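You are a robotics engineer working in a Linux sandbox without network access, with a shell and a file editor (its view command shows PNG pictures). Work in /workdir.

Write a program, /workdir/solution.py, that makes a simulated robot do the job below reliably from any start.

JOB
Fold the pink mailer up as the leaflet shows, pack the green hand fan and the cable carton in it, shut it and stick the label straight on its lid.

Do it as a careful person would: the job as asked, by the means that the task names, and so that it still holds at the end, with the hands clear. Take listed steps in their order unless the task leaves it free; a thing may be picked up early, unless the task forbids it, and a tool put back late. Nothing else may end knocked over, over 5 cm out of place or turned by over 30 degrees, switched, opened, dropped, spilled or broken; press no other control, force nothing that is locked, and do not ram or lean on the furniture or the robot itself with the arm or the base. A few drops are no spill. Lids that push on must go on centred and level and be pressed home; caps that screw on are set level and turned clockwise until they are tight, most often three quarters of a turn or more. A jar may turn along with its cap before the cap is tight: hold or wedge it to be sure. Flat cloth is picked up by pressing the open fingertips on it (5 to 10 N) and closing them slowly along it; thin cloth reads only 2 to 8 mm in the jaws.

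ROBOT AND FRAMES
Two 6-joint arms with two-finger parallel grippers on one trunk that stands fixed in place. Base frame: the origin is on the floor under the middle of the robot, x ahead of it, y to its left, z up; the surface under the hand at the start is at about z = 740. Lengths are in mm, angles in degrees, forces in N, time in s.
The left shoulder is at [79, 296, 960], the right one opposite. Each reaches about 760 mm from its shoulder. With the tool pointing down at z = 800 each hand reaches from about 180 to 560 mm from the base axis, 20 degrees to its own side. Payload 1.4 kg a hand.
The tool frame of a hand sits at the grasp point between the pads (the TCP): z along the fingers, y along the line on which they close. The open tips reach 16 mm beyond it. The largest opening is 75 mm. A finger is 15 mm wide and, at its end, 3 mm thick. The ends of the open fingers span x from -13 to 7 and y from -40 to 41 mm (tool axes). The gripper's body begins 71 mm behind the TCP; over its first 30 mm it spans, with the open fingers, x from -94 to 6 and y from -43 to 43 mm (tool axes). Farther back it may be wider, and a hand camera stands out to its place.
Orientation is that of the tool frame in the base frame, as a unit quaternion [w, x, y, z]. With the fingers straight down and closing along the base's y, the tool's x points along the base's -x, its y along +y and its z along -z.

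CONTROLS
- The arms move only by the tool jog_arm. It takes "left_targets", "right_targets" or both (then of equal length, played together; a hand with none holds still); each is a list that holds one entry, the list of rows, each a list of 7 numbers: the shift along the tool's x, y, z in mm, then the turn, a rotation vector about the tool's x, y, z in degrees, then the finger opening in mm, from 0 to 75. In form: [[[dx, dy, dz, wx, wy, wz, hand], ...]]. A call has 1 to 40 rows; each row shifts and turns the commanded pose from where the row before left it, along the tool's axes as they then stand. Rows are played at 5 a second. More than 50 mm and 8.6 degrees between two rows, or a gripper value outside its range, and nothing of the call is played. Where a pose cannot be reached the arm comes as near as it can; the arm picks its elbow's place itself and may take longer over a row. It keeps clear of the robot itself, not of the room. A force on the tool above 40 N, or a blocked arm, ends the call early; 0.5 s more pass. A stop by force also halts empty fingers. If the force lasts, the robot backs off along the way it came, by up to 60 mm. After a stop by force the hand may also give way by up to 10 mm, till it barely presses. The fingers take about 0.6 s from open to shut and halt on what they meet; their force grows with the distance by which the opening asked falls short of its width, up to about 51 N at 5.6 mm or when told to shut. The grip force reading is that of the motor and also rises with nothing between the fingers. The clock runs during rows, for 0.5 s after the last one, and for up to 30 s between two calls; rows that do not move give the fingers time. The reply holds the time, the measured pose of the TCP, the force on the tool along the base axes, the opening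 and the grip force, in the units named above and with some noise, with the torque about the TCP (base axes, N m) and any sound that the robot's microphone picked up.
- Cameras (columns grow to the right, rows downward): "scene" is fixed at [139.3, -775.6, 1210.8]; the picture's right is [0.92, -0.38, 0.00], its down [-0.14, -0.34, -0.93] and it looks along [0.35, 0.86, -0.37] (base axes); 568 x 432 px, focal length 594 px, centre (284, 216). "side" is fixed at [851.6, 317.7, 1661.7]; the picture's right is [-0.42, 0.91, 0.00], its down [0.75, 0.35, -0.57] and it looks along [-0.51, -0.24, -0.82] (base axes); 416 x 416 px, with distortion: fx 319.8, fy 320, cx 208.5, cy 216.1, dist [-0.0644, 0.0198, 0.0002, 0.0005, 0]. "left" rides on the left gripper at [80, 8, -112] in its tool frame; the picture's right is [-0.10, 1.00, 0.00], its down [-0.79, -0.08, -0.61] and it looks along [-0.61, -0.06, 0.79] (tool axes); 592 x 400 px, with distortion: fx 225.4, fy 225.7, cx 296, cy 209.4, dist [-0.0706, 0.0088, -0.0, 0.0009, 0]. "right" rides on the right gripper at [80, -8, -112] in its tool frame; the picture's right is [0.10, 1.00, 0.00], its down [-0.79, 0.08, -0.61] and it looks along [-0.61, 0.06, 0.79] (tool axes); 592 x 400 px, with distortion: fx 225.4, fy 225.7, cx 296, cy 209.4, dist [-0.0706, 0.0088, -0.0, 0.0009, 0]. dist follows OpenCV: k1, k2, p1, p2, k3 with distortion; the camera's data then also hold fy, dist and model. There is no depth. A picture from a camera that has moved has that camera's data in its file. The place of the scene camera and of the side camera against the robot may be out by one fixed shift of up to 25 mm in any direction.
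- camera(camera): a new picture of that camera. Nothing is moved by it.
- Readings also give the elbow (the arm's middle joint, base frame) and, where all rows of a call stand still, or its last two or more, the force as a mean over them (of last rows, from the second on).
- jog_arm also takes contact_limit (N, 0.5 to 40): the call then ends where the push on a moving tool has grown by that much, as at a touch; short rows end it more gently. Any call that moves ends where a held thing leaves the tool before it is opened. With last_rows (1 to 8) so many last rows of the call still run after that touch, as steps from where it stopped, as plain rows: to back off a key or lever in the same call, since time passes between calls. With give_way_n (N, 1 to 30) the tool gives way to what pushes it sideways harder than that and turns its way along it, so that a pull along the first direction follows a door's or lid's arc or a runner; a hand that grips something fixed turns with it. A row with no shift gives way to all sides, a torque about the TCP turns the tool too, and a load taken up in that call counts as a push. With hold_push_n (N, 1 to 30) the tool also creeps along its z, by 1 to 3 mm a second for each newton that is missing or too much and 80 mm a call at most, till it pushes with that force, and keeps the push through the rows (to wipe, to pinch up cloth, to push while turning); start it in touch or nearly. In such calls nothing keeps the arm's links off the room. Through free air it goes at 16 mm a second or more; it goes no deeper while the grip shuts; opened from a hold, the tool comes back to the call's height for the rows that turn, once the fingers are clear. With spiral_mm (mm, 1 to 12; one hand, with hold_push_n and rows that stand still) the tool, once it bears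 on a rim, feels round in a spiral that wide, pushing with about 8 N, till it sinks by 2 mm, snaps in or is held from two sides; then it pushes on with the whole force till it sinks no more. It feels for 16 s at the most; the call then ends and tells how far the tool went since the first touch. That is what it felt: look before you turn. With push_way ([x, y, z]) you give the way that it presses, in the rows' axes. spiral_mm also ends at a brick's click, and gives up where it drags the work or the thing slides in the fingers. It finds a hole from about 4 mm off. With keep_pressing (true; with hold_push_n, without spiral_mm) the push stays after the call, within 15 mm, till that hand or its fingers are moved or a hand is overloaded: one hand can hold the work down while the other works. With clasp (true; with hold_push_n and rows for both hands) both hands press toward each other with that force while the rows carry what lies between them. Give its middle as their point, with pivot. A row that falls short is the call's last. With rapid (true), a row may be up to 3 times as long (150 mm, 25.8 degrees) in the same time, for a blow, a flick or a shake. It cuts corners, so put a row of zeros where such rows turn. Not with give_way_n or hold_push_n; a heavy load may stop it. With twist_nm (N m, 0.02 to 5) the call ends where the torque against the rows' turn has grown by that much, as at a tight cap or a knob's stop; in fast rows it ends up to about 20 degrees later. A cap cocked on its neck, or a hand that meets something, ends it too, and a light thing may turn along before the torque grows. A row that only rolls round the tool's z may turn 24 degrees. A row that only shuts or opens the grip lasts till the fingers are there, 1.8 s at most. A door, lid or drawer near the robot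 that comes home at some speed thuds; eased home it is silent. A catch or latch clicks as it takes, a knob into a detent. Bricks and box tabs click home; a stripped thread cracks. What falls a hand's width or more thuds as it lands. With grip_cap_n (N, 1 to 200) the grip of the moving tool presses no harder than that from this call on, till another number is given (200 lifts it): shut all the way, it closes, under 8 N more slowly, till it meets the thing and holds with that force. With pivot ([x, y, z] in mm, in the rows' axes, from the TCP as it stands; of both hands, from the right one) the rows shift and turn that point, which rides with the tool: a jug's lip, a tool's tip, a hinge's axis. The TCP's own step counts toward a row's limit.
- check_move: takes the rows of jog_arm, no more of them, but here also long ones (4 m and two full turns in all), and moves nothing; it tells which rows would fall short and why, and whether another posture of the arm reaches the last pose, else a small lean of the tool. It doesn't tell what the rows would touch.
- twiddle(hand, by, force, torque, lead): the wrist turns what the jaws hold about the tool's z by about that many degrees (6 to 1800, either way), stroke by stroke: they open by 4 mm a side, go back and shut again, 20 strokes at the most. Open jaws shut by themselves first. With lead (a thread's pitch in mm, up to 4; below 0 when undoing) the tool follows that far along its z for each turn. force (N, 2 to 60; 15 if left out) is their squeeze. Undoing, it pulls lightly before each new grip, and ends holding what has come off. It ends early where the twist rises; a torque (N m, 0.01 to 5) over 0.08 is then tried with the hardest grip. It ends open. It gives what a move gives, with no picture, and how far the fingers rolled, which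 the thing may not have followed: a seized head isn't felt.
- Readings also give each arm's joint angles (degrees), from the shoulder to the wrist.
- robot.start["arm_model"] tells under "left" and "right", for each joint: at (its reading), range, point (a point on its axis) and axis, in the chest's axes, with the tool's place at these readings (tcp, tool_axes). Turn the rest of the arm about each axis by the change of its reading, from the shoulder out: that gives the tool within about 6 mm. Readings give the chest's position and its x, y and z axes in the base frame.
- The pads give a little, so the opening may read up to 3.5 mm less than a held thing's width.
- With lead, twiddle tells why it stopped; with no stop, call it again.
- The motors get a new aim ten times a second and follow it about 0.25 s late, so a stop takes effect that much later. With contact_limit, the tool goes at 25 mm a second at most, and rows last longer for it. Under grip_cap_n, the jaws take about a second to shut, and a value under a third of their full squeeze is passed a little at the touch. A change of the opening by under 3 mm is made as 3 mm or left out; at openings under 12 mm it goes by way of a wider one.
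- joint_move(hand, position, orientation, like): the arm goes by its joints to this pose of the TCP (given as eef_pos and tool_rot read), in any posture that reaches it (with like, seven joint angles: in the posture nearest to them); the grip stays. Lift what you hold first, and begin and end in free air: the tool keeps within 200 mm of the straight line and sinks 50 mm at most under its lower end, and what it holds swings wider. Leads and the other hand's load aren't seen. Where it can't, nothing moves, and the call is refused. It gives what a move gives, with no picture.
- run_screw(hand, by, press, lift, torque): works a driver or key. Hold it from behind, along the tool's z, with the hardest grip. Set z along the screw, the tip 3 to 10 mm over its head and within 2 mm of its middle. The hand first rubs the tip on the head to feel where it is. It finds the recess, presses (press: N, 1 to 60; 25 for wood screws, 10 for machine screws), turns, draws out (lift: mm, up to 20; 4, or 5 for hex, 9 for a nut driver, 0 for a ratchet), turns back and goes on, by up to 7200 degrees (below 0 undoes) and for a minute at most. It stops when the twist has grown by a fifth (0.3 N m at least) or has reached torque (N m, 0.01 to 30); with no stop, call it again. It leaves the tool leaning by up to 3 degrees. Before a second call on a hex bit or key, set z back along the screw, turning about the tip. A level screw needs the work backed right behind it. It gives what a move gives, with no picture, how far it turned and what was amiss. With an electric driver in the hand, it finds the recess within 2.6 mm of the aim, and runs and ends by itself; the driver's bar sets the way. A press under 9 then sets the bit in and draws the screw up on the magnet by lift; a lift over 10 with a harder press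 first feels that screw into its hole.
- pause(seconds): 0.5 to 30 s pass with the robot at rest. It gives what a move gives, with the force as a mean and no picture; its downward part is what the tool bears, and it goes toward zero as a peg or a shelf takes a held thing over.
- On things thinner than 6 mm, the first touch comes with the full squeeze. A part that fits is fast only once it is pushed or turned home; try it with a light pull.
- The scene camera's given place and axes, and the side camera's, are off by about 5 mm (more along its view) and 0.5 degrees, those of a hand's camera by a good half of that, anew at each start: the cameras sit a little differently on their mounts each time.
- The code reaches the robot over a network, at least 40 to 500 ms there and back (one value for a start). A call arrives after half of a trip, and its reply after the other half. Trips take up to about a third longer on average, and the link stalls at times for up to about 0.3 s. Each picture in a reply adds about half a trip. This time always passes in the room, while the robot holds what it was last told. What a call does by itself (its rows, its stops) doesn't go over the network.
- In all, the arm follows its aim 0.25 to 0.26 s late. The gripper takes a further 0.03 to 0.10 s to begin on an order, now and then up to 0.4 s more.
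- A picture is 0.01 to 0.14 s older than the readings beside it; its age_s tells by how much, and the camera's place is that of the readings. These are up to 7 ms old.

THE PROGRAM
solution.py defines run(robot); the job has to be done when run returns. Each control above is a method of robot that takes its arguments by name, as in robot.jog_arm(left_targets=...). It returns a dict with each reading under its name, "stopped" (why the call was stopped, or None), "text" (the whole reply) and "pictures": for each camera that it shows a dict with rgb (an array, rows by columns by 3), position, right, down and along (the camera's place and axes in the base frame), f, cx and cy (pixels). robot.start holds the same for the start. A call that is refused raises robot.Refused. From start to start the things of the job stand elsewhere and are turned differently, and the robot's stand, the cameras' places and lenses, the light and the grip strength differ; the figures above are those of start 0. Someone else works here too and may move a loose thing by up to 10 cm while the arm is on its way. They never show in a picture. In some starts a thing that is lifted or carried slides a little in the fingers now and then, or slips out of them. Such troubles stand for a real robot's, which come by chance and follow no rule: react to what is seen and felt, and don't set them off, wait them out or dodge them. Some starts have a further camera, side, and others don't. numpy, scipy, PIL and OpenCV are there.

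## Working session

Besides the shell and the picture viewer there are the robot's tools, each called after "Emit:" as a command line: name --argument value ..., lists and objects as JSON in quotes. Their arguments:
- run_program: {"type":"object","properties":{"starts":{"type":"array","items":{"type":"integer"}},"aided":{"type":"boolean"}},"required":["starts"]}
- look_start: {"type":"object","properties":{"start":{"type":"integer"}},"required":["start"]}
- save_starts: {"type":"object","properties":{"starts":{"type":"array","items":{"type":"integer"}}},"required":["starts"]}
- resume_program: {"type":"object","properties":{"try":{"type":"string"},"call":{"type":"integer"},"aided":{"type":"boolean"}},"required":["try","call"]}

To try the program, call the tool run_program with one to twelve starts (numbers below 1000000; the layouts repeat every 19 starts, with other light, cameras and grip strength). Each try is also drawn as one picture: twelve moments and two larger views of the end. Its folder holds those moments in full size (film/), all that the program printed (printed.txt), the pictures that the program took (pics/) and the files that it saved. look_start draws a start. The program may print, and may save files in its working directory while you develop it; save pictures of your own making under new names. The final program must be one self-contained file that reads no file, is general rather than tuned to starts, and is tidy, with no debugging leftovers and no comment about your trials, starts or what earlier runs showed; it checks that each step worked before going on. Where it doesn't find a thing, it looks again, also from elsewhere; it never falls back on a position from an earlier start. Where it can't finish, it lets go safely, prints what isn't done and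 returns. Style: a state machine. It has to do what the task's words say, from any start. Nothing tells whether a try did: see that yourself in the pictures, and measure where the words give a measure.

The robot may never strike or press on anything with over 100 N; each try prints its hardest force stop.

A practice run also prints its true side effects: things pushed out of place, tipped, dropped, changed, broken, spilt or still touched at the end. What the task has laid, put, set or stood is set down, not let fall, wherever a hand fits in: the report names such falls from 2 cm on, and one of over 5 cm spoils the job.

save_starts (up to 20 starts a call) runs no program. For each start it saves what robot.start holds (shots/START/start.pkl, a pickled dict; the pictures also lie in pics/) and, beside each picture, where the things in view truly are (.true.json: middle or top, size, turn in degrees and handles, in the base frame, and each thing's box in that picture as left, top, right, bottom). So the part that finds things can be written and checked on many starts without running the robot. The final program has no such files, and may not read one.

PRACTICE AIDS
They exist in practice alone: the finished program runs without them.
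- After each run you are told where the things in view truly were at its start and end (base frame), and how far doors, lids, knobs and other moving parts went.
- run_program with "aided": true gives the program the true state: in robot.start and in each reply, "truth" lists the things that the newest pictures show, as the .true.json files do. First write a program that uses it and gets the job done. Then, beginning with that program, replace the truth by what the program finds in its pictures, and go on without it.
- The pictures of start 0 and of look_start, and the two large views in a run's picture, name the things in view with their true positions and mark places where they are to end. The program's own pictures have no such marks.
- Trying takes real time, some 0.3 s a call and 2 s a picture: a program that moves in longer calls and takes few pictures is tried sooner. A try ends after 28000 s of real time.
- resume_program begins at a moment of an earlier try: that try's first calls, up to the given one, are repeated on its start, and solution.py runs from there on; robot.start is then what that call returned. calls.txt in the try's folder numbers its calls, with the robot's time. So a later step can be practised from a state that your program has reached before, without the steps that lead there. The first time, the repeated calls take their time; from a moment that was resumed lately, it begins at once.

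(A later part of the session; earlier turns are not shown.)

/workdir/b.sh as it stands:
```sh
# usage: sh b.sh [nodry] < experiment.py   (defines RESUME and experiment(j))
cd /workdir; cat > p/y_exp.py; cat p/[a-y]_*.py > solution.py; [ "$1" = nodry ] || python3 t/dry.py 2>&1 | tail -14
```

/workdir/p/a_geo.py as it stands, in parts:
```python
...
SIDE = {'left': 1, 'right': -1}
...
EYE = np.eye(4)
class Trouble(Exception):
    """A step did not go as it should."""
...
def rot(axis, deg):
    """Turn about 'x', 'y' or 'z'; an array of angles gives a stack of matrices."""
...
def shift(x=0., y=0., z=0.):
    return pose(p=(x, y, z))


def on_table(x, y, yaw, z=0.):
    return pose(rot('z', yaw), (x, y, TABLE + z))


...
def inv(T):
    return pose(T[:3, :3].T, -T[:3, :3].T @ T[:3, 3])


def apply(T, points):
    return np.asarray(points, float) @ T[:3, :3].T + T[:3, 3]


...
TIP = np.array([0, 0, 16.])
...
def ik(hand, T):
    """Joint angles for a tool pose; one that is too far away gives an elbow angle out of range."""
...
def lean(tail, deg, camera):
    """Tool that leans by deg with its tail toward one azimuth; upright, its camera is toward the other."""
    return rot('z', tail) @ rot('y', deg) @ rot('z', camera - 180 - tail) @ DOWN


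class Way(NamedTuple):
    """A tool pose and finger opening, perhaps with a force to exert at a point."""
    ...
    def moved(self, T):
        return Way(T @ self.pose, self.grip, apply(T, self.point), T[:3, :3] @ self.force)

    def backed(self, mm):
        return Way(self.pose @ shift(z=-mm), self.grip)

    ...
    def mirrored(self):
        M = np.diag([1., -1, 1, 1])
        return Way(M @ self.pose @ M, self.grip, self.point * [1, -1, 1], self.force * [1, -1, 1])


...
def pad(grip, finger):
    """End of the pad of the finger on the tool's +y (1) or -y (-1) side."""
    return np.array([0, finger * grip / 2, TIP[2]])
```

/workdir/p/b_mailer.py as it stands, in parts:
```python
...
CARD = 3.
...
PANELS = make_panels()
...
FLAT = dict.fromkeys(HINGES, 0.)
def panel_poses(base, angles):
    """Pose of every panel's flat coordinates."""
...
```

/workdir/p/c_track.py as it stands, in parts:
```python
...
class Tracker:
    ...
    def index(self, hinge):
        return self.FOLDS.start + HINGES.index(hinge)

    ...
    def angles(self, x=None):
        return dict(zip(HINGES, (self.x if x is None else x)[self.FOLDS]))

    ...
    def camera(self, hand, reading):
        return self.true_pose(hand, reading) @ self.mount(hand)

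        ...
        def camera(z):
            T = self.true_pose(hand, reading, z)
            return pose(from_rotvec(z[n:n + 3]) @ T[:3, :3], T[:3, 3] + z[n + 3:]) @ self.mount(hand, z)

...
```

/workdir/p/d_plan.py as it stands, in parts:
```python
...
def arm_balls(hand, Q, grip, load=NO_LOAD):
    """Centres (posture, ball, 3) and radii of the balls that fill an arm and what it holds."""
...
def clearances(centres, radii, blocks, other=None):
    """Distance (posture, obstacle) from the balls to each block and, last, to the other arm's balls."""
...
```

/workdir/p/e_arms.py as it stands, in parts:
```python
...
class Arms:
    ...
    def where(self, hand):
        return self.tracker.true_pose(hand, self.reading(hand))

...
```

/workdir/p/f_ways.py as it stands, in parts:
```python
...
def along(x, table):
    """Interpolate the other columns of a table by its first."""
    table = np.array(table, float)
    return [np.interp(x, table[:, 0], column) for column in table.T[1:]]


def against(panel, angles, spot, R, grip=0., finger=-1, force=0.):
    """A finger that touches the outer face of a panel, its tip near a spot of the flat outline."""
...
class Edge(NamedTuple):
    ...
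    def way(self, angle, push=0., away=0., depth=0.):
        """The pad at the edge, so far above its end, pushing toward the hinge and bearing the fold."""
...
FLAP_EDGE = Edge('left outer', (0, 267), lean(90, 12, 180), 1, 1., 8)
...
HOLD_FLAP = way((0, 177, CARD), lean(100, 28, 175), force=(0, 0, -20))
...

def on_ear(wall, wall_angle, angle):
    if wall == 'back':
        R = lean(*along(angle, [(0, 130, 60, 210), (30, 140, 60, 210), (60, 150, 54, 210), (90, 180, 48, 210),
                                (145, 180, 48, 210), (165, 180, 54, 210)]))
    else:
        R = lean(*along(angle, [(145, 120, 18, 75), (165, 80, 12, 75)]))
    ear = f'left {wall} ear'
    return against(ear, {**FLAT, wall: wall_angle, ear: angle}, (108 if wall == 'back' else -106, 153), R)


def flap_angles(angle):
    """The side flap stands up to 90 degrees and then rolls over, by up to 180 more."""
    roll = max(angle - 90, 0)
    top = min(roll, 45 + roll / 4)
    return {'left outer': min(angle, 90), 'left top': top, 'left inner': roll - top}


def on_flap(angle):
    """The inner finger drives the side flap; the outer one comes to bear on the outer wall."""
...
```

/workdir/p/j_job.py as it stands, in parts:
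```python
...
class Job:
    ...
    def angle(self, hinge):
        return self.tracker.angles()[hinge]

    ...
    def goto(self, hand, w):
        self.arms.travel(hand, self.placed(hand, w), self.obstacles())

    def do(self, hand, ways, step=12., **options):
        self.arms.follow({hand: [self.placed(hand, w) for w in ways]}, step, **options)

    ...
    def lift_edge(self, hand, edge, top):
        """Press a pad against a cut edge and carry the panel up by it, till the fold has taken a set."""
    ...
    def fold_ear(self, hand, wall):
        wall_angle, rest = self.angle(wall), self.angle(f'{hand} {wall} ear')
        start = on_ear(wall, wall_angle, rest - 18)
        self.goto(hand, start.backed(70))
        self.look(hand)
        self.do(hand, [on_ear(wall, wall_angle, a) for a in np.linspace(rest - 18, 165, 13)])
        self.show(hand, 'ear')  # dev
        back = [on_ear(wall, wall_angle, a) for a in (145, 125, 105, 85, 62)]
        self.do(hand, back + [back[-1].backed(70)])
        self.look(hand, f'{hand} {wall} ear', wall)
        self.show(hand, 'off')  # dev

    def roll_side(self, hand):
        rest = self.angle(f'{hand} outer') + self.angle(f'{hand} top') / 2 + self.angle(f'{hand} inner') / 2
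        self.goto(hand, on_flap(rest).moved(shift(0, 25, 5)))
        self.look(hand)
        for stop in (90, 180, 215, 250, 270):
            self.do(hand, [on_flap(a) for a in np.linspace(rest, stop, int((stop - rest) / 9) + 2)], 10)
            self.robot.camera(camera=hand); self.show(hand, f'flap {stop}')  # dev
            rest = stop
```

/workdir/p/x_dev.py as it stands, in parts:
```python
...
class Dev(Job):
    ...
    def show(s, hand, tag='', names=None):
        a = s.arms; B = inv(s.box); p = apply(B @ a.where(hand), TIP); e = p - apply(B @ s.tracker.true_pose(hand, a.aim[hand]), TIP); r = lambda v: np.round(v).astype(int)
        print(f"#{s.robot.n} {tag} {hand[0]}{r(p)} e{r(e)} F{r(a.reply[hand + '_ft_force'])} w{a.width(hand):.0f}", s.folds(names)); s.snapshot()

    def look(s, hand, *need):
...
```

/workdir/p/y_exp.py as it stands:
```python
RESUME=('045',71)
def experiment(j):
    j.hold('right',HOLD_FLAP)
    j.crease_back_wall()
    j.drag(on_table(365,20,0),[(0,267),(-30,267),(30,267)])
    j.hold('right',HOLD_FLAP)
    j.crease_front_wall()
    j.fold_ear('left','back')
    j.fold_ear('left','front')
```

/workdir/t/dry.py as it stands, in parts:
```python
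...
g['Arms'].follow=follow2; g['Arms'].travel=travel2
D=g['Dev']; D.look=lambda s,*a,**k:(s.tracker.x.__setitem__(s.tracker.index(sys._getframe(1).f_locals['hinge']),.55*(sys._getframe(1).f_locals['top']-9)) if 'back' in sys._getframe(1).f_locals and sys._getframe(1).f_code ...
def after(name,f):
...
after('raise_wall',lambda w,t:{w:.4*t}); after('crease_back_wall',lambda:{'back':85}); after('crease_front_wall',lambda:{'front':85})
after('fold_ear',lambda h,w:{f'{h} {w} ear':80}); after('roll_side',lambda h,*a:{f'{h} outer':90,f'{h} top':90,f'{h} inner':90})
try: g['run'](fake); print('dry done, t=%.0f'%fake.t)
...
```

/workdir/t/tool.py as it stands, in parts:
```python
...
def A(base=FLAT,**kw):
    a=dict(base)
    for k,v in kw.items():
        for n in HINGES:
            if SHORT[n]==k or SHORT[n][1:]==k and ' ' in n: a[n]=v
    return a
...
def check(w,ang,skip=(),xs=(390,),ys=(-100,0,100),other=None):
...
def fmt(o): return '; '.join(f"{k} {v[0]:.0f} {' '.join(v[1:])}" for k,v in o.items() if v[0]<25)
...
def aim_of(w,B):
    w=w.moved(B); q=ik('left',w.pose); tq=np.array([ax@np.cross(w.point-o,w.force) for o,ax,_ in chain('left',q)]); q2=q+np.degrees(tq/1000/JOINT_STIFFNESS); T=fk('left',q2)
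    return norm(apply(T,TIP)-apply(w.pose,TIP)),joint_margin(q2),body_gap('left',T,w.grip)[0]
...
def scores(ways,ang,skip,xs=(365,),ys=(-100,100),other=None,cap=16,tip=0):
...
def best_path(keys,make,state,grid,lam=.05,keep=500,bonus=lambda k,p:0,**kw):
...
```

Emit:
resume_program --try "runs/045_start2" --call 71 --aided true

```text
start 2: the program ran to its end; ended at 283 s after 49 calls; force stops 0; side effects: mb right side is still touched; picture: runs/048_start2/film.png
truly, at the start (base frame, mm): pink mailer middle [318.0, -10.0, 741.0], turned -92.0 degrees; green hand fan middle [248.0, 391.0, 761.0], turned -166.0 degrees; pink mailer inside top [322.0, -10.0, 743.0], turned -92.0 degrees; cable carton middle [532.0, 304.0, 749.0], turned -173.0 degrees; label middle [503.0, -377.0, 815.0], turned -97.0 degrees; pink mailer left inner wall middle [325.0, 222.0, 741.0], turned to 0.0 degrees (shut 90.0, open 0.0); pink mailer left wall top middle [324.0, 182.0, 741.0], turned to 0.0 degrees (shut 90.0, open 0.0); pink mailer left outer wall middle [322.0, 141.0, 741.0], turned to 0.0 degrees (shut 90.0, open 0.0); pink mailer left back ear middle [420.0, 125.0, 741.0], turned to 0.0 degrees (shut 90.0, open 0.0); pink mailer right front ear middle [216.0, -144.0, 741.0], turned to -0.0 degrees (shut 90.0, open 0.0); pink mailer right outer wall middle [313.0, -160.0, 741.0], turned to -0.0 degrees (shut 90.0, open 0.0); pink mailer left front ear middle [224.0, 131.0, 741.0], turned to -0.0 degrees (shut 90.0, open 0.0); pink mailer front wall middle [219.0, -7.0, 741.0], turned to 0.0 degrees (shut 90.0, open 0.0); pink mailer right wall top middle [312.0, -201.0, 741.0], turned to 0.0 degrees (shut 90.0, open 0.0); pink mailer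 right back ear middle [412.0, -150.0, 741.0], turned to 0.0 degrees (shut 90.0, open 0.0); pink mailer right inner wall middle [311.0, -242.0, 741.0], turned to 0.0 degrees (shut 90.0, open 0.0)
truly, at the end (base frame, mm): pink mailer middle [387.0, 14.0, 741.0], turned -95.0 degrees; green hand fan middle [248.0, 391.0, 761.0], turned -166.0 degrees; pink mailer inside top [391.0, 14.0, 743.0], turned -95.0 degrees; cable carton middle [532.0, 304.0, 749.0], turned -173.0 degrees; label middle [503.0, -377.0, 815.0], turned -97.0 degrees; pink mailer right wall top middle [371.0, -177.0, 741.0], turned to 0.8 degrees (shut 90.0, open 0.0); pink mailer right outer wall middle [374.0, -136.0, 741.0], turned to -0.1 degrees (shut 90.0, open 0.0); pink mailer right inner wall middle [368.0, -217.0, 742.0], turned to 0.1 degrees (shut 90.0, open 0.0); pink mailer right front ear middle [308.0, -117.0, 777.0], turned to -7.3 degrees (shut 90.0, open 0.0); pink mailer right back ear middle [454.0, -128.0, 774.0], turned to -15.6 degrees (shut 90.0, open 0.0); pink mailer left front ear middle [335.0, 157.0, 778.0], turned to 2.9 degrees (shut 90.0, open 0.0); pink mailer left outer wall middle [399.0, 165.0, 741.0], turned to -0.0 degrees (shut 90.0, open 0.0); pink mailer left wall top middle [402.0, 205.0, 742.0], turned to 0.9 degrees (shut 90.0, open 0.0); pink mailer left back ear middle [442.0, 127.0, 784.0], turned to 76.4 degrees (shut 90.0, open 0.0); pink mailer left inner wall middle [406.0, 246.0, 743.0], turned to 0.6 degrees (shut 90.0, open 0.0); pink mailer right lid wing middle [474.0, -124.0, 871.0], turned to 0.1 degrees (shut 90.0, open 0.0)
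truly, parts that move: pink mailer left inner wall turns from 90 (shut) to 0 (open) degrees: 0 at the start, 0 to 0.6 on the way, 0.6 at the end; pink mailer left wall top turns from 90 (shut) to 0 (open) degrees: 0 at the start, -0.1 to 1.1 on the way, 0.9 at the end; pink mailer left outer wall turns from 90 (shut) to 0 (open) degrees: 0 at the start, 0 to 0.8 on the way, -0 at the end; pink mailer left back ear turns from 90 (shut) to 0 (open) degrees: 0 at the start, -35.1 to 149.3 on the way, 76.4 at the end; pink mailer right front ear turns from 90 (shut) to 0 (open) degrees: -0 at the start, -20.1 to 0.4 on the way, -7.3 at the end; pink mailer right outer wall turns from 90 (shut) to 0 (open) degrees: -0 at the start, -0.1 to 1.5 on the way, -0.1 at the end; pink mailer left front ear turns from 90 (shut) to 0 (open) degrees: -0 at the start, -19.9 to 2.9 on the way, 2.9 at the end; pink mailer front wall turns from 90 (shut) to 0 (open) degrees: 0 at the start, 0 to 145.3 on the way, 99.3 at the end
#74 hold r[   0 -178    1] e[32 33 29] F[ 3  1 19] w0  box[325, 1, 741, 2, 0]
#78 over l[12 46 56] e[ 2 -5 11] F[-3  2  4] w0 front=23? back=135 Lwin=22 box[325, 1, 741, 2, 0]
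#81 pressed l[ 0 46 45] e[ 37 -33  34] F[ 4 -1 17] w0 front=23 back=150 Lbe=-35? Lwin=22 Rbe=-36 box[325, 1, 741, 2, 0]
#85 off l[141 186 151] e[0 0 0] F[-3 -1 -1] w0 front=23 back=88 Lbe=-17 Lwin=22 Rbe=-17 box[325, 1, 741, 2, 0]
ease [[44, 52], [37, 44], [52, 56]]
lag [array([14.7,  8.4]), array([5.6, 0.2])]  box[359, 12, 741, 1, 0]
lag [array([0.6, 4.6]), array([-0.4, -3.9])]  box[369, 16, 741, 0, 0]
#96 drag l[  7 277  31] e[-1  0 -5] F[0 0 0] w0  box[371, 16, 741, 0, 0]
#98 hold r[  -2 -179    0] e[36 33 35] F[ 2  0 18] w0  box[371, 16, 741, 0, 0]
#101 over l[ -9 -50  53] e[-12  -2   5] F[-4  2  3] w30 front=126 back=84 Lbe=-17? Lwin=22? Rbe=-17 box[375, 16, 741, -1, 0]
#104 pressed l[  1 -50  40] e[ -9 -19  36] F[-5 -3 13] w30 front=145 back=84 Lfe=-20? Lbe=-17 Lwin=22? Rfe=-20 Rbe=-17 box[375, 16, 741, -1, 0]
#106 off l[-74 -48  95] e[ 1  4 -3] F[0 0 0] w40 front=86 back=84 Lfe=-20? Lbe=-17? Lwin=22 Rfe=-7 Rbe=-17 box[375, 16, 741, -1, 0]
#109 ear l[50 71 49] e[ 0  1 -1] F[-2  3 -1] w0 front=86 back=73 Lfe=-20? Lbe=149 Lwin=22 Rfe=-7 Rbe=-17 box[375, 16, 742, -1, 0]
#113 off l[-14 164  93] e[ 2 -1  0] F[ 1  0 -1] w0 front=86? back=73? Lfe=-7 Lbe=76 Lwin=22 Rfe=-7 Rbe=-16 box[375, 16, 742, -1, 0]
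#116 ear l[-46  75  48] e[-3  4  0] F[-3  3  0] w0 front=99 back=74 Lfe=3 Lbe=76 Lwin=22? Rfe=-7 Rbe=-16 box[384, 14, 741, -4, 0]
#120 off l[-68 159 112] e[ 0 -1 -2] F[ 3 -1  0] w0 front=99? back=74? Lfe=3 Lbe=76 Lwin=22? Rfe=-7 Rbe=-16 box[387, 14, 741, -5, 0]
== end @120 t=282 front=99? back=74? Lfe=3 Lbe=76 Lwin=22? Rfe=-7 Rbe=-16 box[387, 14, 741, -5, 0]
```

```bash
cd /workdir/t; grep -n "" ../runs/048_start2/calls.txt | sed -n 104,122p | cut -c1-150; python3 lg.py 048 "107,108,109,110,114,115,116,117" txt; python3 lg.py 048 "108,111,112,115,118,119" pic 3 .8
```

```text
104:104 235.0 s camera
105:105 239.2 s jog_arm
106:106 239.4 s camera
107:107 252.9 s jog_arm
108:108 253.3 s camera
109:109 260.4 s jog_arm
110:110 264.8 s jog_arm
111:111 265.0 s camera
112:112 265.5 s camera
113:113 266.0 s camera
114:114 271.3 s jog_arm
115:115 271.6 s camera
116:116 277.7 s jog_arm
117:117 282.0 s jog_arm
118:118 282.3 s camera
119:119 282.8 s camera
120:120 283.2 s camera
107 jog_arm 252.9 l[ 82. 176.  77.] r[  -2. -179.   -0.] back=84 Lbe=-17 Lwin=22 Rfe=-7 Rbe=-17 [375.0, 16.0, 741.0, -1.0, 0] [367.1  18.8  -1.2]
108 camera 252.9 l[ 82. 176.  77.] r[  -2. -179.   -0.] Lbe=-17 Lwin=22 Rfe=-7 Rbe=-17 [375.0, 16.0, 741.0, -1.0, 0] [367.1  18.8  -1.2]
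109 jog_arm 260.4 l[50. 71. 49.] r[  -2. -178.   -0.] front=86 back=73 Lbe=149 Lwin=22 Rfe=-7 Rbe=-17 [375.0, 16.0, 742.0, -1.0, 0] [366.1  18.2  -1. ]
110 jog_arm 264.8 l[-14. 165.  93.] r[  -2. -178.   -0.] Lbe=76 Lwin=22 Rfe=-7 Rbe=-16 [375.0, 16.0, 742.0, -1.0, 0] [366.1  18.2  -1. ]
114 jog_arm 271.3 l[-104.  163.  108.] r[  -1. -178.   -0.] front=85 Lfe=-7 Lbe=76 Rfe=-7 Rbe=-16 [375.0, 16.0, 742.0, -1.0, 0] [366.   18.7  -1. ]
115 camera 271.3 l[-104.  163.  108.] r[  -1. -178.   -0.] Lfe=-7 Lbe=76 Rfe=-7 Rbe=-16 [375.0, 16.0, 742.0, -1.0, 0] [366.   18.7  -1. ]
116 jog_arm 277.7 l[-46.  75.  48.] r[  -0. -179.   -0.] front=99 back=74 Lfe=3 Lbe=76 Rfe=-7 Rbe=-16 [384.0, 14.0, 741.0, -4.0, 0] [365.4  19.1  -1.2]
117 jog_arm 282.0 l[-45. 162. 112.] r[  -0. -179.   -0.] Lfe=3 Lbe=76 Rfe=-7 Rbe=-16 [387.0, 14.0, 741.0, -5.0, 0] [365.4  19.1  -1.2]
```

View /workdir/tmp/a.png

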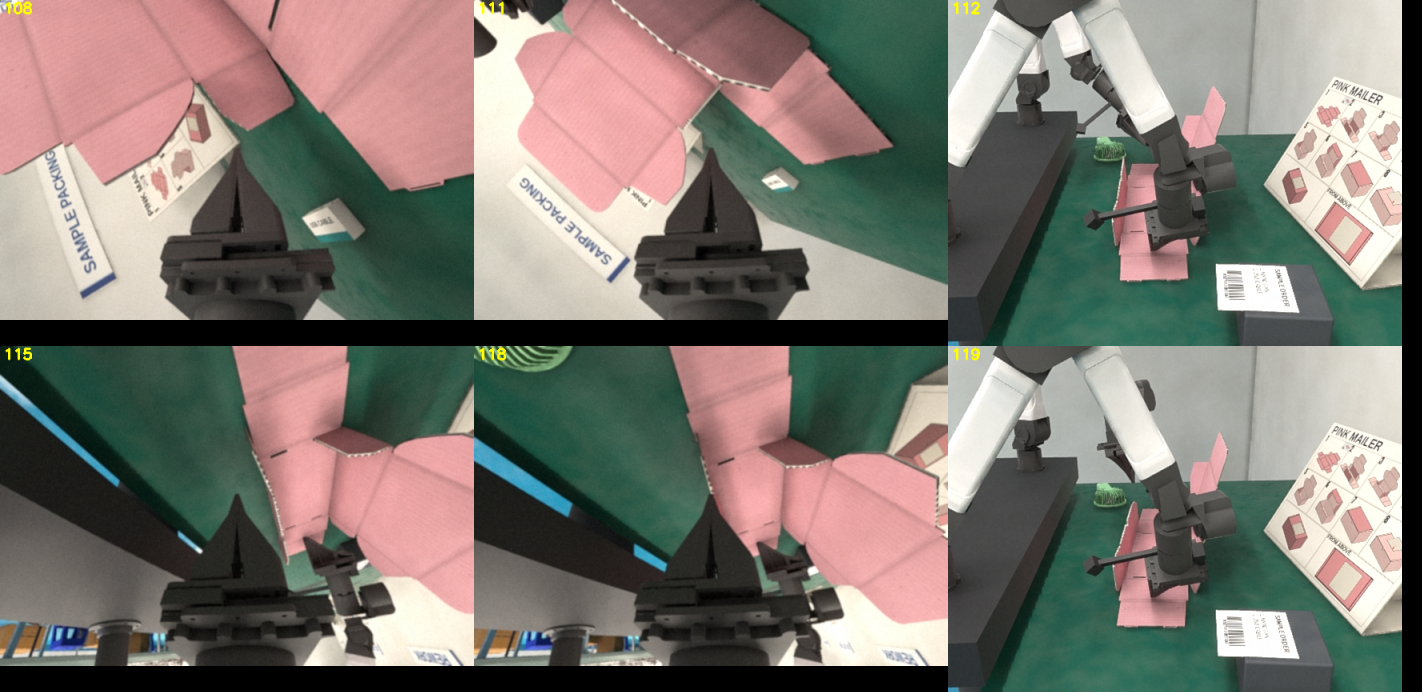

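```bash
cd /workdir
cd t; cat >> tool.py <<'E'
def tip_angle(w,panel,ang,grow=6):
    "least angle (deg) by which the upper finger stands off the panel"
    T=panel_poses(EYE,ang)[panel]; c=np.vstack([(FC2+[0,w.grip/2,0])*[1,s,1] for s in (1,-1)]); Q=apply(inv(T)@w.pose,c); o=PANELS[panel].outline
    m=((Q[:,:2]>o.min(0)-grow)&(Q[:,:2]<o.max(0)+grow)).all(1); d=16-c[:,2]
    return np.degrees(np.arctan2(-Q[m,2],d[m])).min() if m.any() else 45.
FC2=np.array([(x,y,z) for z in np.arange(4,-57,-6.) for x in np.linspace(7,np.interp(z,[-52,-42,-14,16],[-95,-68,-33,-8]),4) for y in (0,np.interp(z,[-52,-42,-14,16],[25,18,6.6,3]))])
E
cat > o6.py <<'E'
from tool import *
wall=sys.argv[1]; s=1 if wall=='back' else -1; ear=f'left {wall} ear'; WA=82
st=lambda k:(A(front=WA,back=WA,Lwin=22,Lbe=k if s>0 else 80,Lfe=-7 if s>0 else k),('Lbe' if s>0 else 'Lfe',))
mk=lambda k,p:against(ear,st(k)[0],(s*p[3],158),lean(*p[:3]))
bonus=lambda k,p:-(max(0,12-tip_angle(mk(k,p),ear,st(k)[0])))**2/6-(p[3]-77)*.3
grid=(range(60,241,20),(0,10,20,30,40,50,58,66),range(30,271,20),(77,))
for r in best_path([-30,0,30,60,90,120,150,165],mk,st,grid,bonus=bonus,lam=.1,tip=3,other=HOLD_FLAP): print(r,'tip%.0f'%tip_angle(mk(r[0],r[1:5]),ear,st(r[0])[0]))
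E
(time python3 o6.py back) > ../tmp/o_b.txt 2>&1 & python3 o6.py front; wait; cat ../tmp/o_b.txt
```

```text
(-30, 200, 30, 90, 77, 'm13') tip10
(0, 120, 50, 90, 77, 'm10') tip7
(30, 120, 50, 90, 77, 'm14') tip10
(60, 120, 58, 90, 77, 'm12') tip17
(90, 100, 50, 110, 77, 'm16') tip10
(120, 100, 50, 110, 77, 'm12') tip13
(150, 100, 58, 130, 77, 'm5') tip7
(165, 80, 30, 90, 77, 'm7') tip2
(-30, 60, 20, 170, 77, 'm15') tip-3
(0, 60, 30, 190, 77, 'm16') tip6
(30, 80, 40, 190, 77, 'm13') tip16
(60, 120, 50, 210, 77, 'm16') tip16
(90, 140, 50, 210, 77, 'm13') tip23
(120, 180, 40, 210, 77, 'm13') tip15
(150, 180, 40, 210, 77, 'm16') tip14
(165, 180, 40, 210, 77, 'm6') tip11

real	0m20.477s
user	0m17.292s
sys	0m1.043s
```

```bash
cd /workdir/t; cat > o7.py <<'E'
from tool import *
WA=82
def test(wall,tab):
    s=1 if wall=='back' else -1; ear=f'left {wall} ear'
    for k in (-30,0,30,60,90,120,150,165):
        ang=A(front=WA,back=WA,Lwin=22,Lbe=k if s>0 else 80,Lfe=-7 if s>0 else k); w=against(ear,ang,(s*77,158),lean(*along(k,tab)))
        print(k,'tip%.0f'%tip_angle(w,ear,ang),fmt(check(w,ang,('Lbe' if s>0 else 'Lfe',),xs=(365,),other=HOLD_FLAP)))
    print()
test('front',[(0,150,28,235),(60,110,22,235),(120,50,22,235),(165,25,28,235)])
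test('front',[(0,130,35,200),(60,100,25,200),(120,50,22,200),(165,25,28,220)])
test('front',[(0,130,45,90),(60,120,55,90),(120,100,50,110),(165,90,50,120)])
test('back',[(-30,70,35,180),(0,70,35,185),(30,85,42,190),(60,120,50,210),(90,140,48,210),(120,175,40,210)])
E
python3 o7.py
```

```text
-30 tip-13 lim 5 q2 y100; body -16 cam
0 tip4 lim 13 q2 y0; body 5 cam; card 14 f+0 Lout
30 tip3 card 14 f+0 Lout
60 tip4 card 17 f+0 Lout
90 tip15 card 3 yawm Lwin
120 tip23 card 0 f-1 Lbe
150 tip24 card 0 pitch lid
165 tip23 card 0 pitch lid

-30 tip-26 lim 7 q2 y0; body -43 cam
0 tip-10 lim 14 q2 y0; body -27 cam; card 15 f+0 Lout
30 tip5 body 24 cam; card 14 f+0 Lout
60 tip7 card 7 rail Lwin
90 tip10 card 0 rail Lwin
120 tip17 card 0 rail back
150 tip28 card 0 rail back
165 tip25 lim 25 q3 y-100; card 0 rail back

-30 tip-3 lim -4 q2 y100; body -17 upper
0 tip11 lim 2 q2 y100; body 11 upper; card 10 f+0 Lout
30 tip12 lim 6 q2 y0; card 11 f-0 Lout
60 tip13 lim 11 q2 y0; table 20 cam; card 13 f-0 Lout
90 tip8 lim 24 q2 y0; table 24 cam; card 15 f-0 Lout
120 tip13 card 14 f+0 base
150 tip8 card 1 yawm Lwin
165 tip1 card 1 yawm Lwin

-30 tip-5 lim 16 q3 y100
0 tip4 lim 21 q3 y100; card 13 f+0 Lout
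30 tip15 card 13 f+0 Lout
60 tip16 card 17 f+0 Lout
90 tip22 lim 24 q2 y100; card 10 rail Lwin
120 tip17 lim 23 q2 y100; card 10 rail Lfe
150 tip16 card 10 f+2 Lwin
165 tip12 card 0 rail lid
```

```bash
cd /workdir/t; cat > o6.py <<'E'
from tool import *
wall=sys.argv[1]; s=1 if wall=='back' else -1; ear=f'left {wall} ear'; WA=82
st=lambda k:(A(front=WA,back=WA,Lwin=22,Lbe=k if s>0 else -17,Lfe=80 if s>0 else k),('Lbe' if s>0 else 'Lfe',))
mk=lambda k,p:against(ear,st(k)[0],(s*p[3],158),lean(*p[:3]))
bonus=lambda k,p:-(max(0,12-tip_angle(mk(k,p),ear,st(k)[0])))**2/8-(p[3]-77)*.3
grid=(range(40,241,15),(20,27,34,41,48,55,62),range(150,251,12),(80,)) if s>0 else (range(0,200,15),(0,8,16,24,32,40,48),range(200,271,10),(80,))
for r in best_path([-20,0,30,60,90,120,150,165],mk,st,grid,bonus=bonus,lam=.1,tip=5,cap=14,other=HOLD_FLAP):
    w=mk(r[0],r[1:5]); print(r,'tip%.0f'%tip_angle(w,ear,st(r[0])[0]),fmt(check(w,*st(r[0]),xs=(365,),other=HOLD_FLAP)))
E
(python3 o6.py back) > ../tmp/o_b.txt 2>&1 & python3 o6.py front; wait; cat ../tmp/o_b.txt
```

```text
(-20, 135, 40, 250, 80, 'm6') tip6 lim 2 q2 y0; table 20 rail; body 7 cam; card 25 f-0 Lout
(0, 120, 48, 240, 80, 'm12') tip10 lim 12 q2 y0; table 3 rail; body 16 cam; card 13 f+0 Lout
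(30, 120, 48, 230, 80, 'm14') tip23 lim 19 q2 y0; table 15 rail; body 24 cam; card 15 f+0 Lout
(60, 120, 48, 230, 80, 'm14') tip27 lim 23 q2 y0; table 18 rail; card 15 rail Linn
(90, 120, 48, 230, 80, 'm14') tip28 table 19 rail; card 16 rail Linn
(120, 120, 48, 230, 80, 'm14') tip22 table 19 rail; card 16 rail Linn
(150, 105, 48, 220, 80, 'm8') tip11 table 12 rail; card 9 rail Linn
(165, 105, 48, 200, 80, 'm9') tip3 card 3 f+1 front
(-20, 55, 27, 186, 80, 'm13') tip-1 lim 13 q3 y100; card 16 cam Lwin
(0, 55, 27, 186, 80, 'm14') tip7 lim 17 q3 y100; card 17 f+0 Lout
(30, 85, 41, 198, 80, 'm14') tip15 card 15 f+0 Lout
(60, 115, 48, 210, 80, 'm14') tip19 card 19 f+0 Lout
(90, 145, 41, 222, 80, 'm11') tip17 card 7 f-1 Lfe
(120, 190, 27, 222, 80, 'm3') tip6 card 0 rail Lwin
(150, 190, 41, 210, 80, 'm8') tip13 card 9 rail Lfe
(165, 190, 41, 198, 80, 'm8') tip8 card 2 rail lid
```

```bash
cd /workdir; python3 - <<'E'
s=open('p/f_ways.py').read()
old=s[s.index("def on_ear("):s.index("def flap_angles")]
new='''EAR_LEANS = {'front': [(0, 122, 43, 238), (60, 120, 42, 230), (120, 115, 44, 228), (165, 100, 46, 212)],
             'back': [(0, 60, 28, 186), (30, 85, 41, 195), (60, 115, 48, 210), (90, 145, 48, 212),
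                      (120, 178, 44, 210), (165, 185, 44, 205)]}


def on_ear(wall, wall_angle, angle):
    """Shut fingertips low on the ear, where they hardly bear on its wall."""
    ear = f'left {wall} ear'
    return against(ear, {**FLAT, wall: wall_angle, ear: angle}, (79 if wall == 'back' else -79, 157),
                   lean(*along(angle, EAR_LEANS[wall])))


'''
open('p/f_ways.py','w').write(s.replace(old,new))
s=open('p/j_job.py').read()
s=s.replace('''        self.do(hand, [on_ear(wall, wall_angle, a) for a in np.linspace(rest - 18, 165, 13)])
        self.show(hand, 'ear')  # dev
''','''        self.do(hand, [on_ear(wall, wall_angle, a) for a in np.linspace(rest - 18, 40, 6)])
        self.robot.camera(camera='scene'); self.show(hand, 'ear')  # dev
        self.do(hand, [on_ear(wall, wall_angle, a) for a in np.linspace(40, 165, 10)])
        self.robot.camera(camera='scene'); self.show(hand, 'ear')  # dev
''')
open('p/j_job.py','w').write(s)
E
sh b.sh <<'E'
RESUME=('048',106)
def experiment(j):
    j.fold_ear('left','front')
    j.fold_ear('left','back')
E
```

```text
TROUBLE 112 the left arm cannot reach that far ['experiment', 'new', 'fold_ear', 'goto', 'travel2', 'travel']
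dry done, t=16
'fold_ear' plate 18 cam l
```

Emit:
resume_program --try "runs/048_start2" --call 106 --aided true

```text
start 2: the program ran to its end; ended at 260 s after 10 calls; force stops 0; side effects: mb right side is still touched; picture: runs/049_start2/film.png
truly, at the start (base frame, mm): pink mailer middle [318.0, -10.0, 741.0], turned -92.0 degrees; green hand fan middle [248.0, 391.0, 761.0], turned -166.0 degrees; pink mailer inside top [322.0, -10.0, 743.0], turned -92.0 degrees; cable carton middle [532.0, 304.0, 749.0], turned -173.0 degrees; label middle [503.0, -377.0, 815.0], turned -97.0 degrees; pink mailer left inner wall middle [325.0, 222.0, 741.0], turned to 0.0 degrees (shut 90.0, open 0.0); pink mailer left wall top middle [324.0, 182.0, 741.0], turned to 0.0 degrees (shut 90.0, open 0.0); pink mailer left outer wall middle [322.0, 141.0, 741.0], turned to 0.0 degrees (shut 90.0, open 0.0); pink mailer left back ear middle [420.0, 125.0, 741.0], turned to 0.0 degrees (shut 90.0, open 0.0); pink mailer right front ear middle [216.0, -144.0, 741.0], turned to -0.0 degrees (shut 90.0, open 0.0); pink mailer right outer wall middle [313.0, -160.0, 741.0], turned to -0.0 degrees (shut 90.0, open 0.0); pink mailer left front ear middle [224.0, 131.0, 741.0], turned to -0.0 degrees (shut 90.0, open 0.0); pink mailer front wall middle [219.0, -7.0, 741.0], turned to 0.0 degrees (shut 90.0, open 0.0); pink mailer right wall top middle [312.0, -201.0, 741.0], turned to 0.0 degrees (shut 90.0, open 0.0); pink mailer right back ear middle [412.0, -150.0, 741.0], turned to 0.0 degrees (shut 90.0, open 0.0); pink mailer right inner wall middle [311.0, -242.0, 741.0], turned to 0.0 degrees (shut 90.0, open 0.0)
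truly, at the end (base frame, mm): pink mailer middle [375.0, 16.0, 741.0], turned -91.0 degrees; green hand fan middle [248.0, 391.0, 761.0], turned -166.0 degrees; pink mailer inside top [379.0, 16.0, 743.0], turned -91.0 degrees; cable carton middle [532.0, 304.0, 749.0], turned -173.0 degrees; label middle [503.0, -377.0, 815.0], turned -97.0 degrees; pink mailer right wall top middle [372.0, -176.0, 741.0], turned to 0.8 degrees (shut 90.0, open 0.0); pink mailer right outer wall middle [372.0, -135.0, 741.0], turned to -0.1 degrees (shut 90.0, open 0.0); pink mailer right inner wall middle [371.0, -216.0, 742.0], turned to 0.1 degrees (shut 90.0, open 0.0); pink mailer left front ear middle [336.0, 131.0, 782.0], turned to 81.5 degrees (shut 90.0, open 0.0); pink mailer right front ear middle [301.0, -120.0, 776.0], turned to -7.3 degrees (shut 90.0, open 0.0); pink mailer right back ear middle [446.0, -122.0, 777.0], turned to -16.6 degrees (shut 90.0, open 0.0); pink mailer left wall top middle [378.0, 208.0, 741.0], turned to -0.0 degrees (shut 90.0, open 0.0); pink mailer left outer wall middle [377.0, 167.0, 742.0], turned to -0.0 degrees (shut 90.0, open 0.0); pink mailer left inner wall middle [379.0, 248.0, 742.0], turned to 0.0 degrees (shut 90.0, open 0.0); pink mailer left lid wing middle [441.0, 143.0, 877.0], turned to 22.3 degrees (shut 90.0, open 0.0); pink mailer left back ear middle [450.0, 151.0, 777.0], turned to -16.6 degrees (shut 90.0, open 0.0)
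truly, parts that move: pink mailer left inner wall turns from 90 (shut) to 0 (open) degrees: 0 at the start, 0 to 0 on the way, 0 at the end; pink mailer left wall top turns from 90 (shut) to 0 (open) degrees: 0 at the start, -0.1 to 0 on the way, -0 at the end; pink mailer left outer wall turns from 90 (shut) to 0 (open) degrees: 0 at the start, 0 to 0.2 on the way, -0 at the end; pink mailer left back ear turns from 90 (shut) to 0 (open) degrees: 0 at the start, -35.8 to 0 on the way, -16.6 at the end; pink mailer right front ear turns from 90 (shut) to 0 (open) degrees: -0 at the start, -20.1 to 0.4 on the way, -7.3 at the end; pink mailer right outer wall turns from 90 (shut) to 0 (open) degrees: -0 at the start, -0.1 to 0.2 on the way, -0.1 at the end; pink mailer left front ear turns from 90 (shut) to 0 (open) degrees: -0 at the start, -20.1 to 152.7 on the way, 81.5 at the end; pink mailer front wall turns from 90 (shut) to 0 (open) degrees: 0 at the start, 0 to 145.3 on the way, 79.3 at the end
#110 ear l[-44 149  19] e[-8  1 -2] F[-2  3  2] w0 front=86? back=84? Lfe=29 Lbe=-17 Lwin=22? Rfe=-7 Rbe=-17 box[375, 16, 741, -1, 0]
#112 ear l[-35  69  21] e[7 2 0] F[2 1 0] w0 front=79 back=84 Lfe=153 Lbe=-17 Lwin=22? Rfe=-7 Rbe=-17 box[375, 16, 741, -1, 0]
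#116 off l[-49 175  72] e[-2 -2 -2] F[ 1 -1 -2] w0 front=79? back=84? Lfe=82 Lbe=-17 Lwin=22 Rfe=-7 Rbe=-17 box[375, 16, 741, -1, 0]
TROUBLE 116 the left arm cannot reach that far ['experiment', 'fold_ear', 'goto', 'travel']
== end @116 t=258 front=79? back=84? Lfe=82 Lbe=-17 Lwin=22 Rfe=-7 Rbe=-17 box[375, 16, 741, -1, 0]
```

```bash
cd /workdir; python3 - <<'E'
s=open('p/j_job.py').read()
s=s.replace('''        start = on_ear(wall, wall_angle, rest - 18)
        self.goto(hand, start.backed(70))
        self.look(hand)
''','''        start = on_ear(wall, wall_angle, rest - 14)
        self.goto(hand, start.moved(shift(0, 25, 15)))
        self.look(hand)
''').replace("np.linspace(rest - 18, 40, 6)","np.linspace(rest - 14, 40, 6)")
open('p/j_job.py','w').write(s)
E
sh b.sh <<'E'
RESUME=('049',116)
def experiment(j):
    j.fold_ear('left','back')
    j.lift_edge('left',FLAP_EDGE,50)
E
```

```text
dry done, t=29
```

Emit:
resume_program --try "runs/049_start2" --call 116 --aided true

```text
start 2: the program ran to its end; ended at 337 s after 38 calls; force stops 0; side effects: mb right side is still touched; picture: runs/050_start2/film.png
truly, at the start (base frame, mm): pink mailer middle [318.0, -10.0, 741.0], turned -92.0 degrees; green hand fan middle [248.0, 391.0, 761.0], turned -166.0 degrees; pink mailer inside top [322.0, -10.0, 743.0], turned -92.0 degrees; cable carton middle [532.0, 304.0, 749.0], turned -173.0 degrees; label middle [503.0, -377.0, 815.0], turned -97.0 degrees; pink mailer left inner wall middle [325.0, 222.0, 741.0], turned to 0.0 degrees (shut 90.0, open 0.0); pink mailer left wall top middle [324.0, 182.0, 741.0], turned to 0.0 degrees (shut 90.0, open 0.0); pink mailer left outer wall middle [322.0, 141.0, 741.0], turned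 to 0.0 degrees (shut 90.0, open 0.0); pink mailer left back ear middle [420.0, 125.0, 741.0], turned to 0.0 degrees (shut 90.0, open 0.0); pink mailer right front ear middle [216.0, -144.0, 741.0], turned to -0.0 degrees (shut 90.0, open 0.0); pink mailer right outer wall middle [313.0, -160.0, 741.0], turned to -0.0 degrees (shut 90.0, open 0.0); pink mailer left front ear middle [224.0, 131.0, 741.0], turned to -0.0 degrees (shut 90.0, open 0.0); pink mailer front wall middle [219.0, -7.0, 741.0], turned to 0.0 degrees (shut 90.0, open 0.0); pink mailer right wall top middle [312.0, -201.0, 741.0], turned to 0.0 degrees (shut 90.0, open 0.0); pink mailer right back ear middle [412.0, -150.0, 741.0], turned to 0.0 degrees (shut 90.0, open 0.0); pink mailer right inner wall middle [311.0, -242.0, 741.0], turned to 0.0 degrees (shut 90.0, open 0.0)
truly, at the end (base frame, mm): pink mailer middle [374.0, 16.0, 741.0], turned -91.0 degrees; green hand fan middle [248.0, 391.0, 761.0], turned -166.0 degrees; pink mailer inside top [378.0, 16.0, 743.0], turned -91.0 degrees; cable carton middle [532.0, 304.0, 749.0], turned -173.0 degrees; label middle [503.0, -377.0, 815.0], turned -97.0 degrees; pink mailer right wall top middle [371.0, -176.0, 741.0], turned to 1.6 degrees (shut 90.0, open 0.0); pink mailer right outer wall middle [372.0, -135.0, 741.0], turned to -0.1 degrees (shut 90.0, open 0.0); pink mailer right inner wall middle [370.0, -216.0, 743.0], turned to 0.1 degrees (shut 90.0, open 0.0); pink mailer left inner wall middle [378.0, 242.0, 775.0], turned to 1.3 degrees (shut 90.0, open 0.0); pink mailer left wall top middle [378.0, 206.0, 758.0], turned to 12.5 degrees (shut 90.0, open 0.0); pink mailer right front ear middle [296.0, -120.0, 775.0], turned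 to -7.2 degrees (shut 90.0, open 0.0); pink mailer right back ear middle [448.0, -122.0, 776.0], turned to -16.5 degrees (shut 90.0, open 0.0); pink mailer left outer wall middle [377.0, 166.0, 749.0], turned to 11.4 degrees (shut 90.0, open 0.0); pink mailer left back ear middle [417.0, 129.0, 782.0], turned to 82.2 degrees (shut 90.0, open 0.0); pink mailer left front ear middle [330.0, 130.0, 784.0], turned to 81.4 degrees (shut 90.0, open 0.0); pink mailer right lid wing middle [456.0, -116.0, 875.0], turned to 0.1 degrees (shut 90.0, open 0.0)
truly, parts that move: pink mailer left inner wall turns from 90 (shut) to 0 (open) degrees: 0 at the start, -1.6 to 13.6 on the way, 1.3 at the end; pink mailer left wall top turns from 90 (shut) to 0 (open) degrees: 0 at the start, 0 to 29.9 on the way, 12.5 at the end; pink mailer left outer wall turns from 90 (shut) to 0 (open) degrees: 0 at the start, 0 to 29.3 on the way, 11.4 at the end; pink mailer left back ear turns from 90 (shut) to 0 (open) degrees: 0 at the start, -16.6 to 154.2 on the way, 82.2 at the end; pink mailer right front ear turns from 90 (shut) to 0 (open) degrees: -0 at the start, -7.4 to -0 on the way, -7.2 at the end; pink mailer right outer wall turns from 90 (shut) to 0 (open) degrees: -0 at the start, -0.1 to 3 on the way, -0.1 at the end; pink mailer left front ear turns from 90 (shut) to 0 (open) degrees: -0 at the start, -7.4 to 152.7 on the way, 81.4 at the end; pink mailer front wall turns from 90 (shut) to 0 (open) degrees: 0 at the start, 0 to 85.5 on the way, 79 at the end
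#120 ear l[ 48 153  18] e[ 8  1 -3] F[3 1 0] w0 front=79? back=84? Lfe=82 Lbe=29 Lwin=22 Rfe=-7 Rbe=-16 box[375, 16, 741, -1, 0]
#122 ear l[43 73 19] e[-2  6 -2] F[-3  2  1] w0 front=79 back=76 Lfe=119 Lbe=154 Lwin=22? Rfe=-7 Rbe=-16 box[375, 16, 741, -1, 0]
#126 off l[  1 186  68] e[-1  1 -2] F[ 2  0 -2] w0 front=79? back=76? Lfe=82 Lbe=82 Lwin=22 Rfe=-7 Rbe=-16 box[375, 16, 741, -1, 0]
#130 edge l[  0 238   7] e[ 6 30  0] F[2 7 8] w50  box[375, 16, 741, -1, 0]
#131 lifted l[ -3 173 116] e[-1  0 -3] F[-3  0 -1] w50 front=79? back=76? Lfe=81 Lbe=82 Lwin=22 Ltop=3 Rfe=-7 Rbe=-16 box[374, 16, 741, -1, 0]
#133 off l[  1 249  74] e[ 1 -2 -2] F[ 5  0 -2] w50 front=79? back=76? Lfe=81 Lbe=82 Lwin=22 Ltop=3 Rfe=-7 Rbe=-16 box[374, 16, 741, -1, 0]
#137 edge l[  0 237   7] e[ 6 29  0] F[0 8 4] w50  box[374, 16, 741, -1, 0]
#138 lifted l[ -2 181 115] e[ 0  8 -4] F[1 1 0] w50 front=79? back=76? Lfe=81 Lbe=82 Lwin=22 Lout=26 Ltop=30 Linn=14 Rfe=-7 Rbe=-16 box[374, 16, 743, -1, 1]
#140 off l[  1 249  74] e[ 0 -1 -1] F[ 0  0 -1] w50 front=79? back=76? Lfe=81 Lbe=82 Lwin=22 Lout=8 Ltop=12 Rfe=-7 Rbe=-16 box[374, 16, 741, -1, 0]
#144 edge l[  0 227  21] e[2 7 1] F[1 1 0] w50  box[374, 16, 741, -1, 0]
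#145 lifted l[ -3 182 108] e[-2  4 -4] F[-1  2 -1] w50 front=79? back=76? Lfe=81 Lbe=82 Lwin=22 Lout=28 Ltop=22 Linn=7 Rfe=-7 Rbe=-16 Rout=3 box[374, 15, 750, -1, 4]
#147 off l[ -1 247  65] e[-1 -1 -2] F[ 0  0 -2] w50 front=79? back=76? Lfe=81 Lbe=82 Lwin=22? Lout=10 Ltop=12 Rfe=-7 Rbe=-16 box[374, 16, 741, -1, 0]
#151 edge l[  2 226  28] e[4 7 1] F[0 0 0] w50  box[374, 16, 741, -1, 0]
#152 lifted l[ -2 181 110] e[-1  3 -2] F[ 4  1 -1] w50 front=79? back=76? Lfe=81 Lbe=82 Lwin=22 Lout=29 Ltop=22 Linn=7 Rfe=-7 Rbe=-16 Rout=3 box[374, 15, 750, -1, 4]
#154 off l[ -1 248  66] e[-1  0 -1] F[ 0  0 -3] w50 front=79? back=76? Lfe=81 Lbe=82 Lwin=22? Lout=11 Ltop=12 Rfe=-7 Rbe=-16 box[374, 16, 741, -1, 0]
TROUBLE 154 the left outer would not come up ['experiment', 'lift_edge']
== end @154 t=336 front=79? back=76? Lfe=81 Lbe=82 Lwin=22? Lout=11 Ltop=12 Rfe=-7 Rbe=-16 box[374, 16, 741, -1, 0]
```

```bash
cd /workdir
cd t; cat > o8.py <<'E'
from tool import *
base=A(front=78,back=76,Lwin=22,fe=82,be=82)
for k in (15,45,90,135,180,200,215,235,250,270):
    w=on_flap(k); ang={**base,**flap_angles(k)}
    print(k,apply(w.pose,TIP).round(),'g%.0f'%w.grip,fmt(check(w,ang,('Linn','Lout','Ltop'),xs=(365,))))
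B=on_table(365,0,0)
work=[on_flap(k).mirrored().moved(B) for k in (90,135,180,200,215,250)]
O=[arm_balls('right',ik('right',w.pose),w.grip) for w in work]; O=(np.concatenate([o[0] for o in O],1),np.concatenate([o[1] for o in O]))
cand=list(itertools.product((-30,-15,0),(20,35,50,65,80),range(60,241,20),(8,16,24,32),range(60,241,20)))
W=[way((p[0],p[1],CARD),lean(*p[2:]),force=(0,0,-12)) for p in cand]
done={**base,'left outer':90,'left top':90,'left inner':90,'left front ear':90,'left back ear':90,'front':88,'back':88}
s=np.minimum(scores(W,done,('base',),cap=30,tip=2),scores(W,{**base,'front':86,'back':84},('base',),cap=30,tip=2))
i=np.where(s>3)[0]; print(len(i))
g=np.array([clearances(*arm_balls('left',ik('left',B@W[k].pose),0),[],O)[0,0] for k in i])
tot=np.minimum(s[i],(g-14)/1.5)
for k in np.argsort(-tot)[:12]: print(cand[i[k]],'%.0f %.0f'%(s[i[k]],g[k]),aim_of(W[i[k]],B))
E
python3 o8.py
```

```text
15 [ -7. 286. -10.] g75 table -5 f+1
45 [ -7. 254.  73.] g75 
90 [ -7. 154. 129.] g75 
135 [ -6. 109. 115.] g75 
180 [-6. 88. 75.] g75 card 10 f+0 Lfe
200 [-9. 85. 61.] g63 card 0 f+0 Lfe
215 [-10.  88.  50.] g57 card 0 f+0 Lfe
235 [-10.  94.  35.] g44 card 0 f+0 Lfe
250 [-10. 101.  27.] g31 card 0 f+0 Lfe
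270 [-10. 110.  22.] g11 card 0 f+0 Lfe
51
(0, 20, 140, 32, 180) 4 26 (np.float64(74.97672998449781), np.float64(46.62126345973152), np.float64(31.798819572556255))
(-15, 20, 140, 32, 180) 3 25 (np.float64(73.93064143497502), np.float64(43.58097856732496), np.float64(17.600854806754427))
(0, 35, 160, 32, 180) 7 10 (np.float64(71.26768819871984), np.float64(46.14366902318736), np.float64(22.32490342555053))
(0, 20, 140, 32, 160) 3 9 (np.float64(72.73785040230163), np.float64(48.3984997842018), np.float64(33.2556886811484))
(0, 50, 180, 24, 200) 3 6 (np.float64(56.25053154587242), np.float64(54.54998894026656), np.float64(37.69892088548957))
(-15, 35, 160, 24, 180) 6 -0 (np.float64(58.32146368375789), np.float64(52.25840932819386), np.float64(26.171585510335433))
(0, 20, 160, 32, 180) 10 -3 (np.float64(72.25784788740759), np.float64(48.96495545850229), np.float64(22.85560600606044))
(0, 50, 180, 32, 180) 7 -5 (np.float64(59.835231216202054), np.float64(50.87258699327512), np.float64(23.578017448629367))
(-30, 50, 180, 16, 180) 3 -8 (np.float64(39.678003164114934), np.float64(59.925634712103616), np.float64(31.78884732825327))
(0, 35, 180, 24, 200) 3 -8 (np.float64(57.05266504439018), np.float64(57.519698539868955), np.float64(38.14524871837821))
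(-15, 50, 180, 24, 180) 5 -9 (np.float64(49.84304558010255), np.float64(55.27639417167963), np.float64(26.420210626652704))
(-15, 20, 160, 24, 180) 6 -13 (np.float64(59.41331294885913), np.float64(55.167054166854015), np.float64(26.5444778714826))
```

```bash
cd /workdir; python3 - <<'E'
s=open('p/f_ways.py').read()
s+='''

def by_flap(Y, z, grip=0., finger=-1):
    """A fingertip beside the rising side flap; the hand leans back from the lid as it comes nearer."""
    R = rot('y', np.interp(Y, [170, 240], [-24, 0])) @ lean(90, 12, 180)
    return way((-8, Y, z), R, grip, pad(grip, finger))
'''
open('p/f_ways.py','w').write(s)
s=open('p/j_job.py').read()
s=s[:s.index("    def roll_side")]+'''    def raise_flap(self, hand):
        edge = FLAP_EDGE
        for _ in range(4):
            self.goto(hand, Way(shift(z=28) @ edge.way(0, 0, 10).pose, 50))
            self.look(hand)
            self.do(hand, [Way(shift(z=12) @ edge.way(0, 0, 8).pose, 50), edge.way(0, 0, 5), edge.way(0, edge.push)], 8)
            self.do(hand, [edge.way(a, np.interp(a, [6, 16, 26], [edge.push, 4, 2])) for a in np.arange(2, 27, 2.)], 8)
            self.show(hand, 'lifted')  # dev
            self.do(hand, [by_flap(Y, z, 50, 1) for Y, z in ((215, 90), (170, 114))], 10)
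            self.show(hand, 'half')  # dev
            self.do(hand, [by_flap(95, 118, 50, 1)], 10)
            self.show(hand, 'up')  # dev
            self.do(hand, [by_flap(Y, z, 50, 1) for Y, z in ((170, 114), (215, 112), (235, 160))])
            self.look(hand, f'{hand} outer')
            self.show(hand, 'off')  # dev
            if self.angle(f'{hand} outer') > 20:
                return
        raise Trouble(f'the {hand} side would not come up')

    def roll_side(self, hand):
        edge = apply(panel_poses(EYE, self.tracker.angles())[f'{hand} inner'], (0, 270 * SIDE[hand], 0))
        self.goto(hand, by_flap(abs(edge[1]) + 22, edge[2] - 15))
        self.look(hand)
        self.do(hand, [by_flap(150, 116), by_flap(100, 120)], 12)
        self.robot.camera(camera=hand); self.show(hand, 'pushed')  # dev
        here = [by_flap(100, 120, g) for g in (15, 30, 45, 60, 75)]
        rest = 120
        for stop in (180, 215, 250, 270):
            self.do(hand, here + [on_flap(a) for a in np.linspace(rest, stop, int((stop - rest) / 9) + 2)], 10)
            self.robot.camera(camera=hand); self.show(hand, f'flap {stop}')  # dev
            rest, here = stop, []
'''
open('p/j_job.py','w').write(s)
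s=open('t/dry.py').read()
s=s.replace("after('fold_ear'","after('raise_flap',lambda h:{f'{h} outer':42,f'{h} top':10}); after('fold_ear'")
s=s.replace("D.show=lambda","D.look=(lambda f:lambda s,*a,**k:(f(s,*a,**k) if 0 else None, s.tracker.x.__setitem__(s.tracker.index(a[1]),42) if len(a)>1 and (a[1].endswith('outer') or a[1].endswith('wing')) else None))(D.look); D.show=lambda")
open('t/dry.py','w').write(s)
E
sh b.sh <<'E'
RESUME=('050',126)
def experiment(j):
    j.raise_flap('left')
    j.roll_side('left')
E
```

```text
dry done, t=31
```

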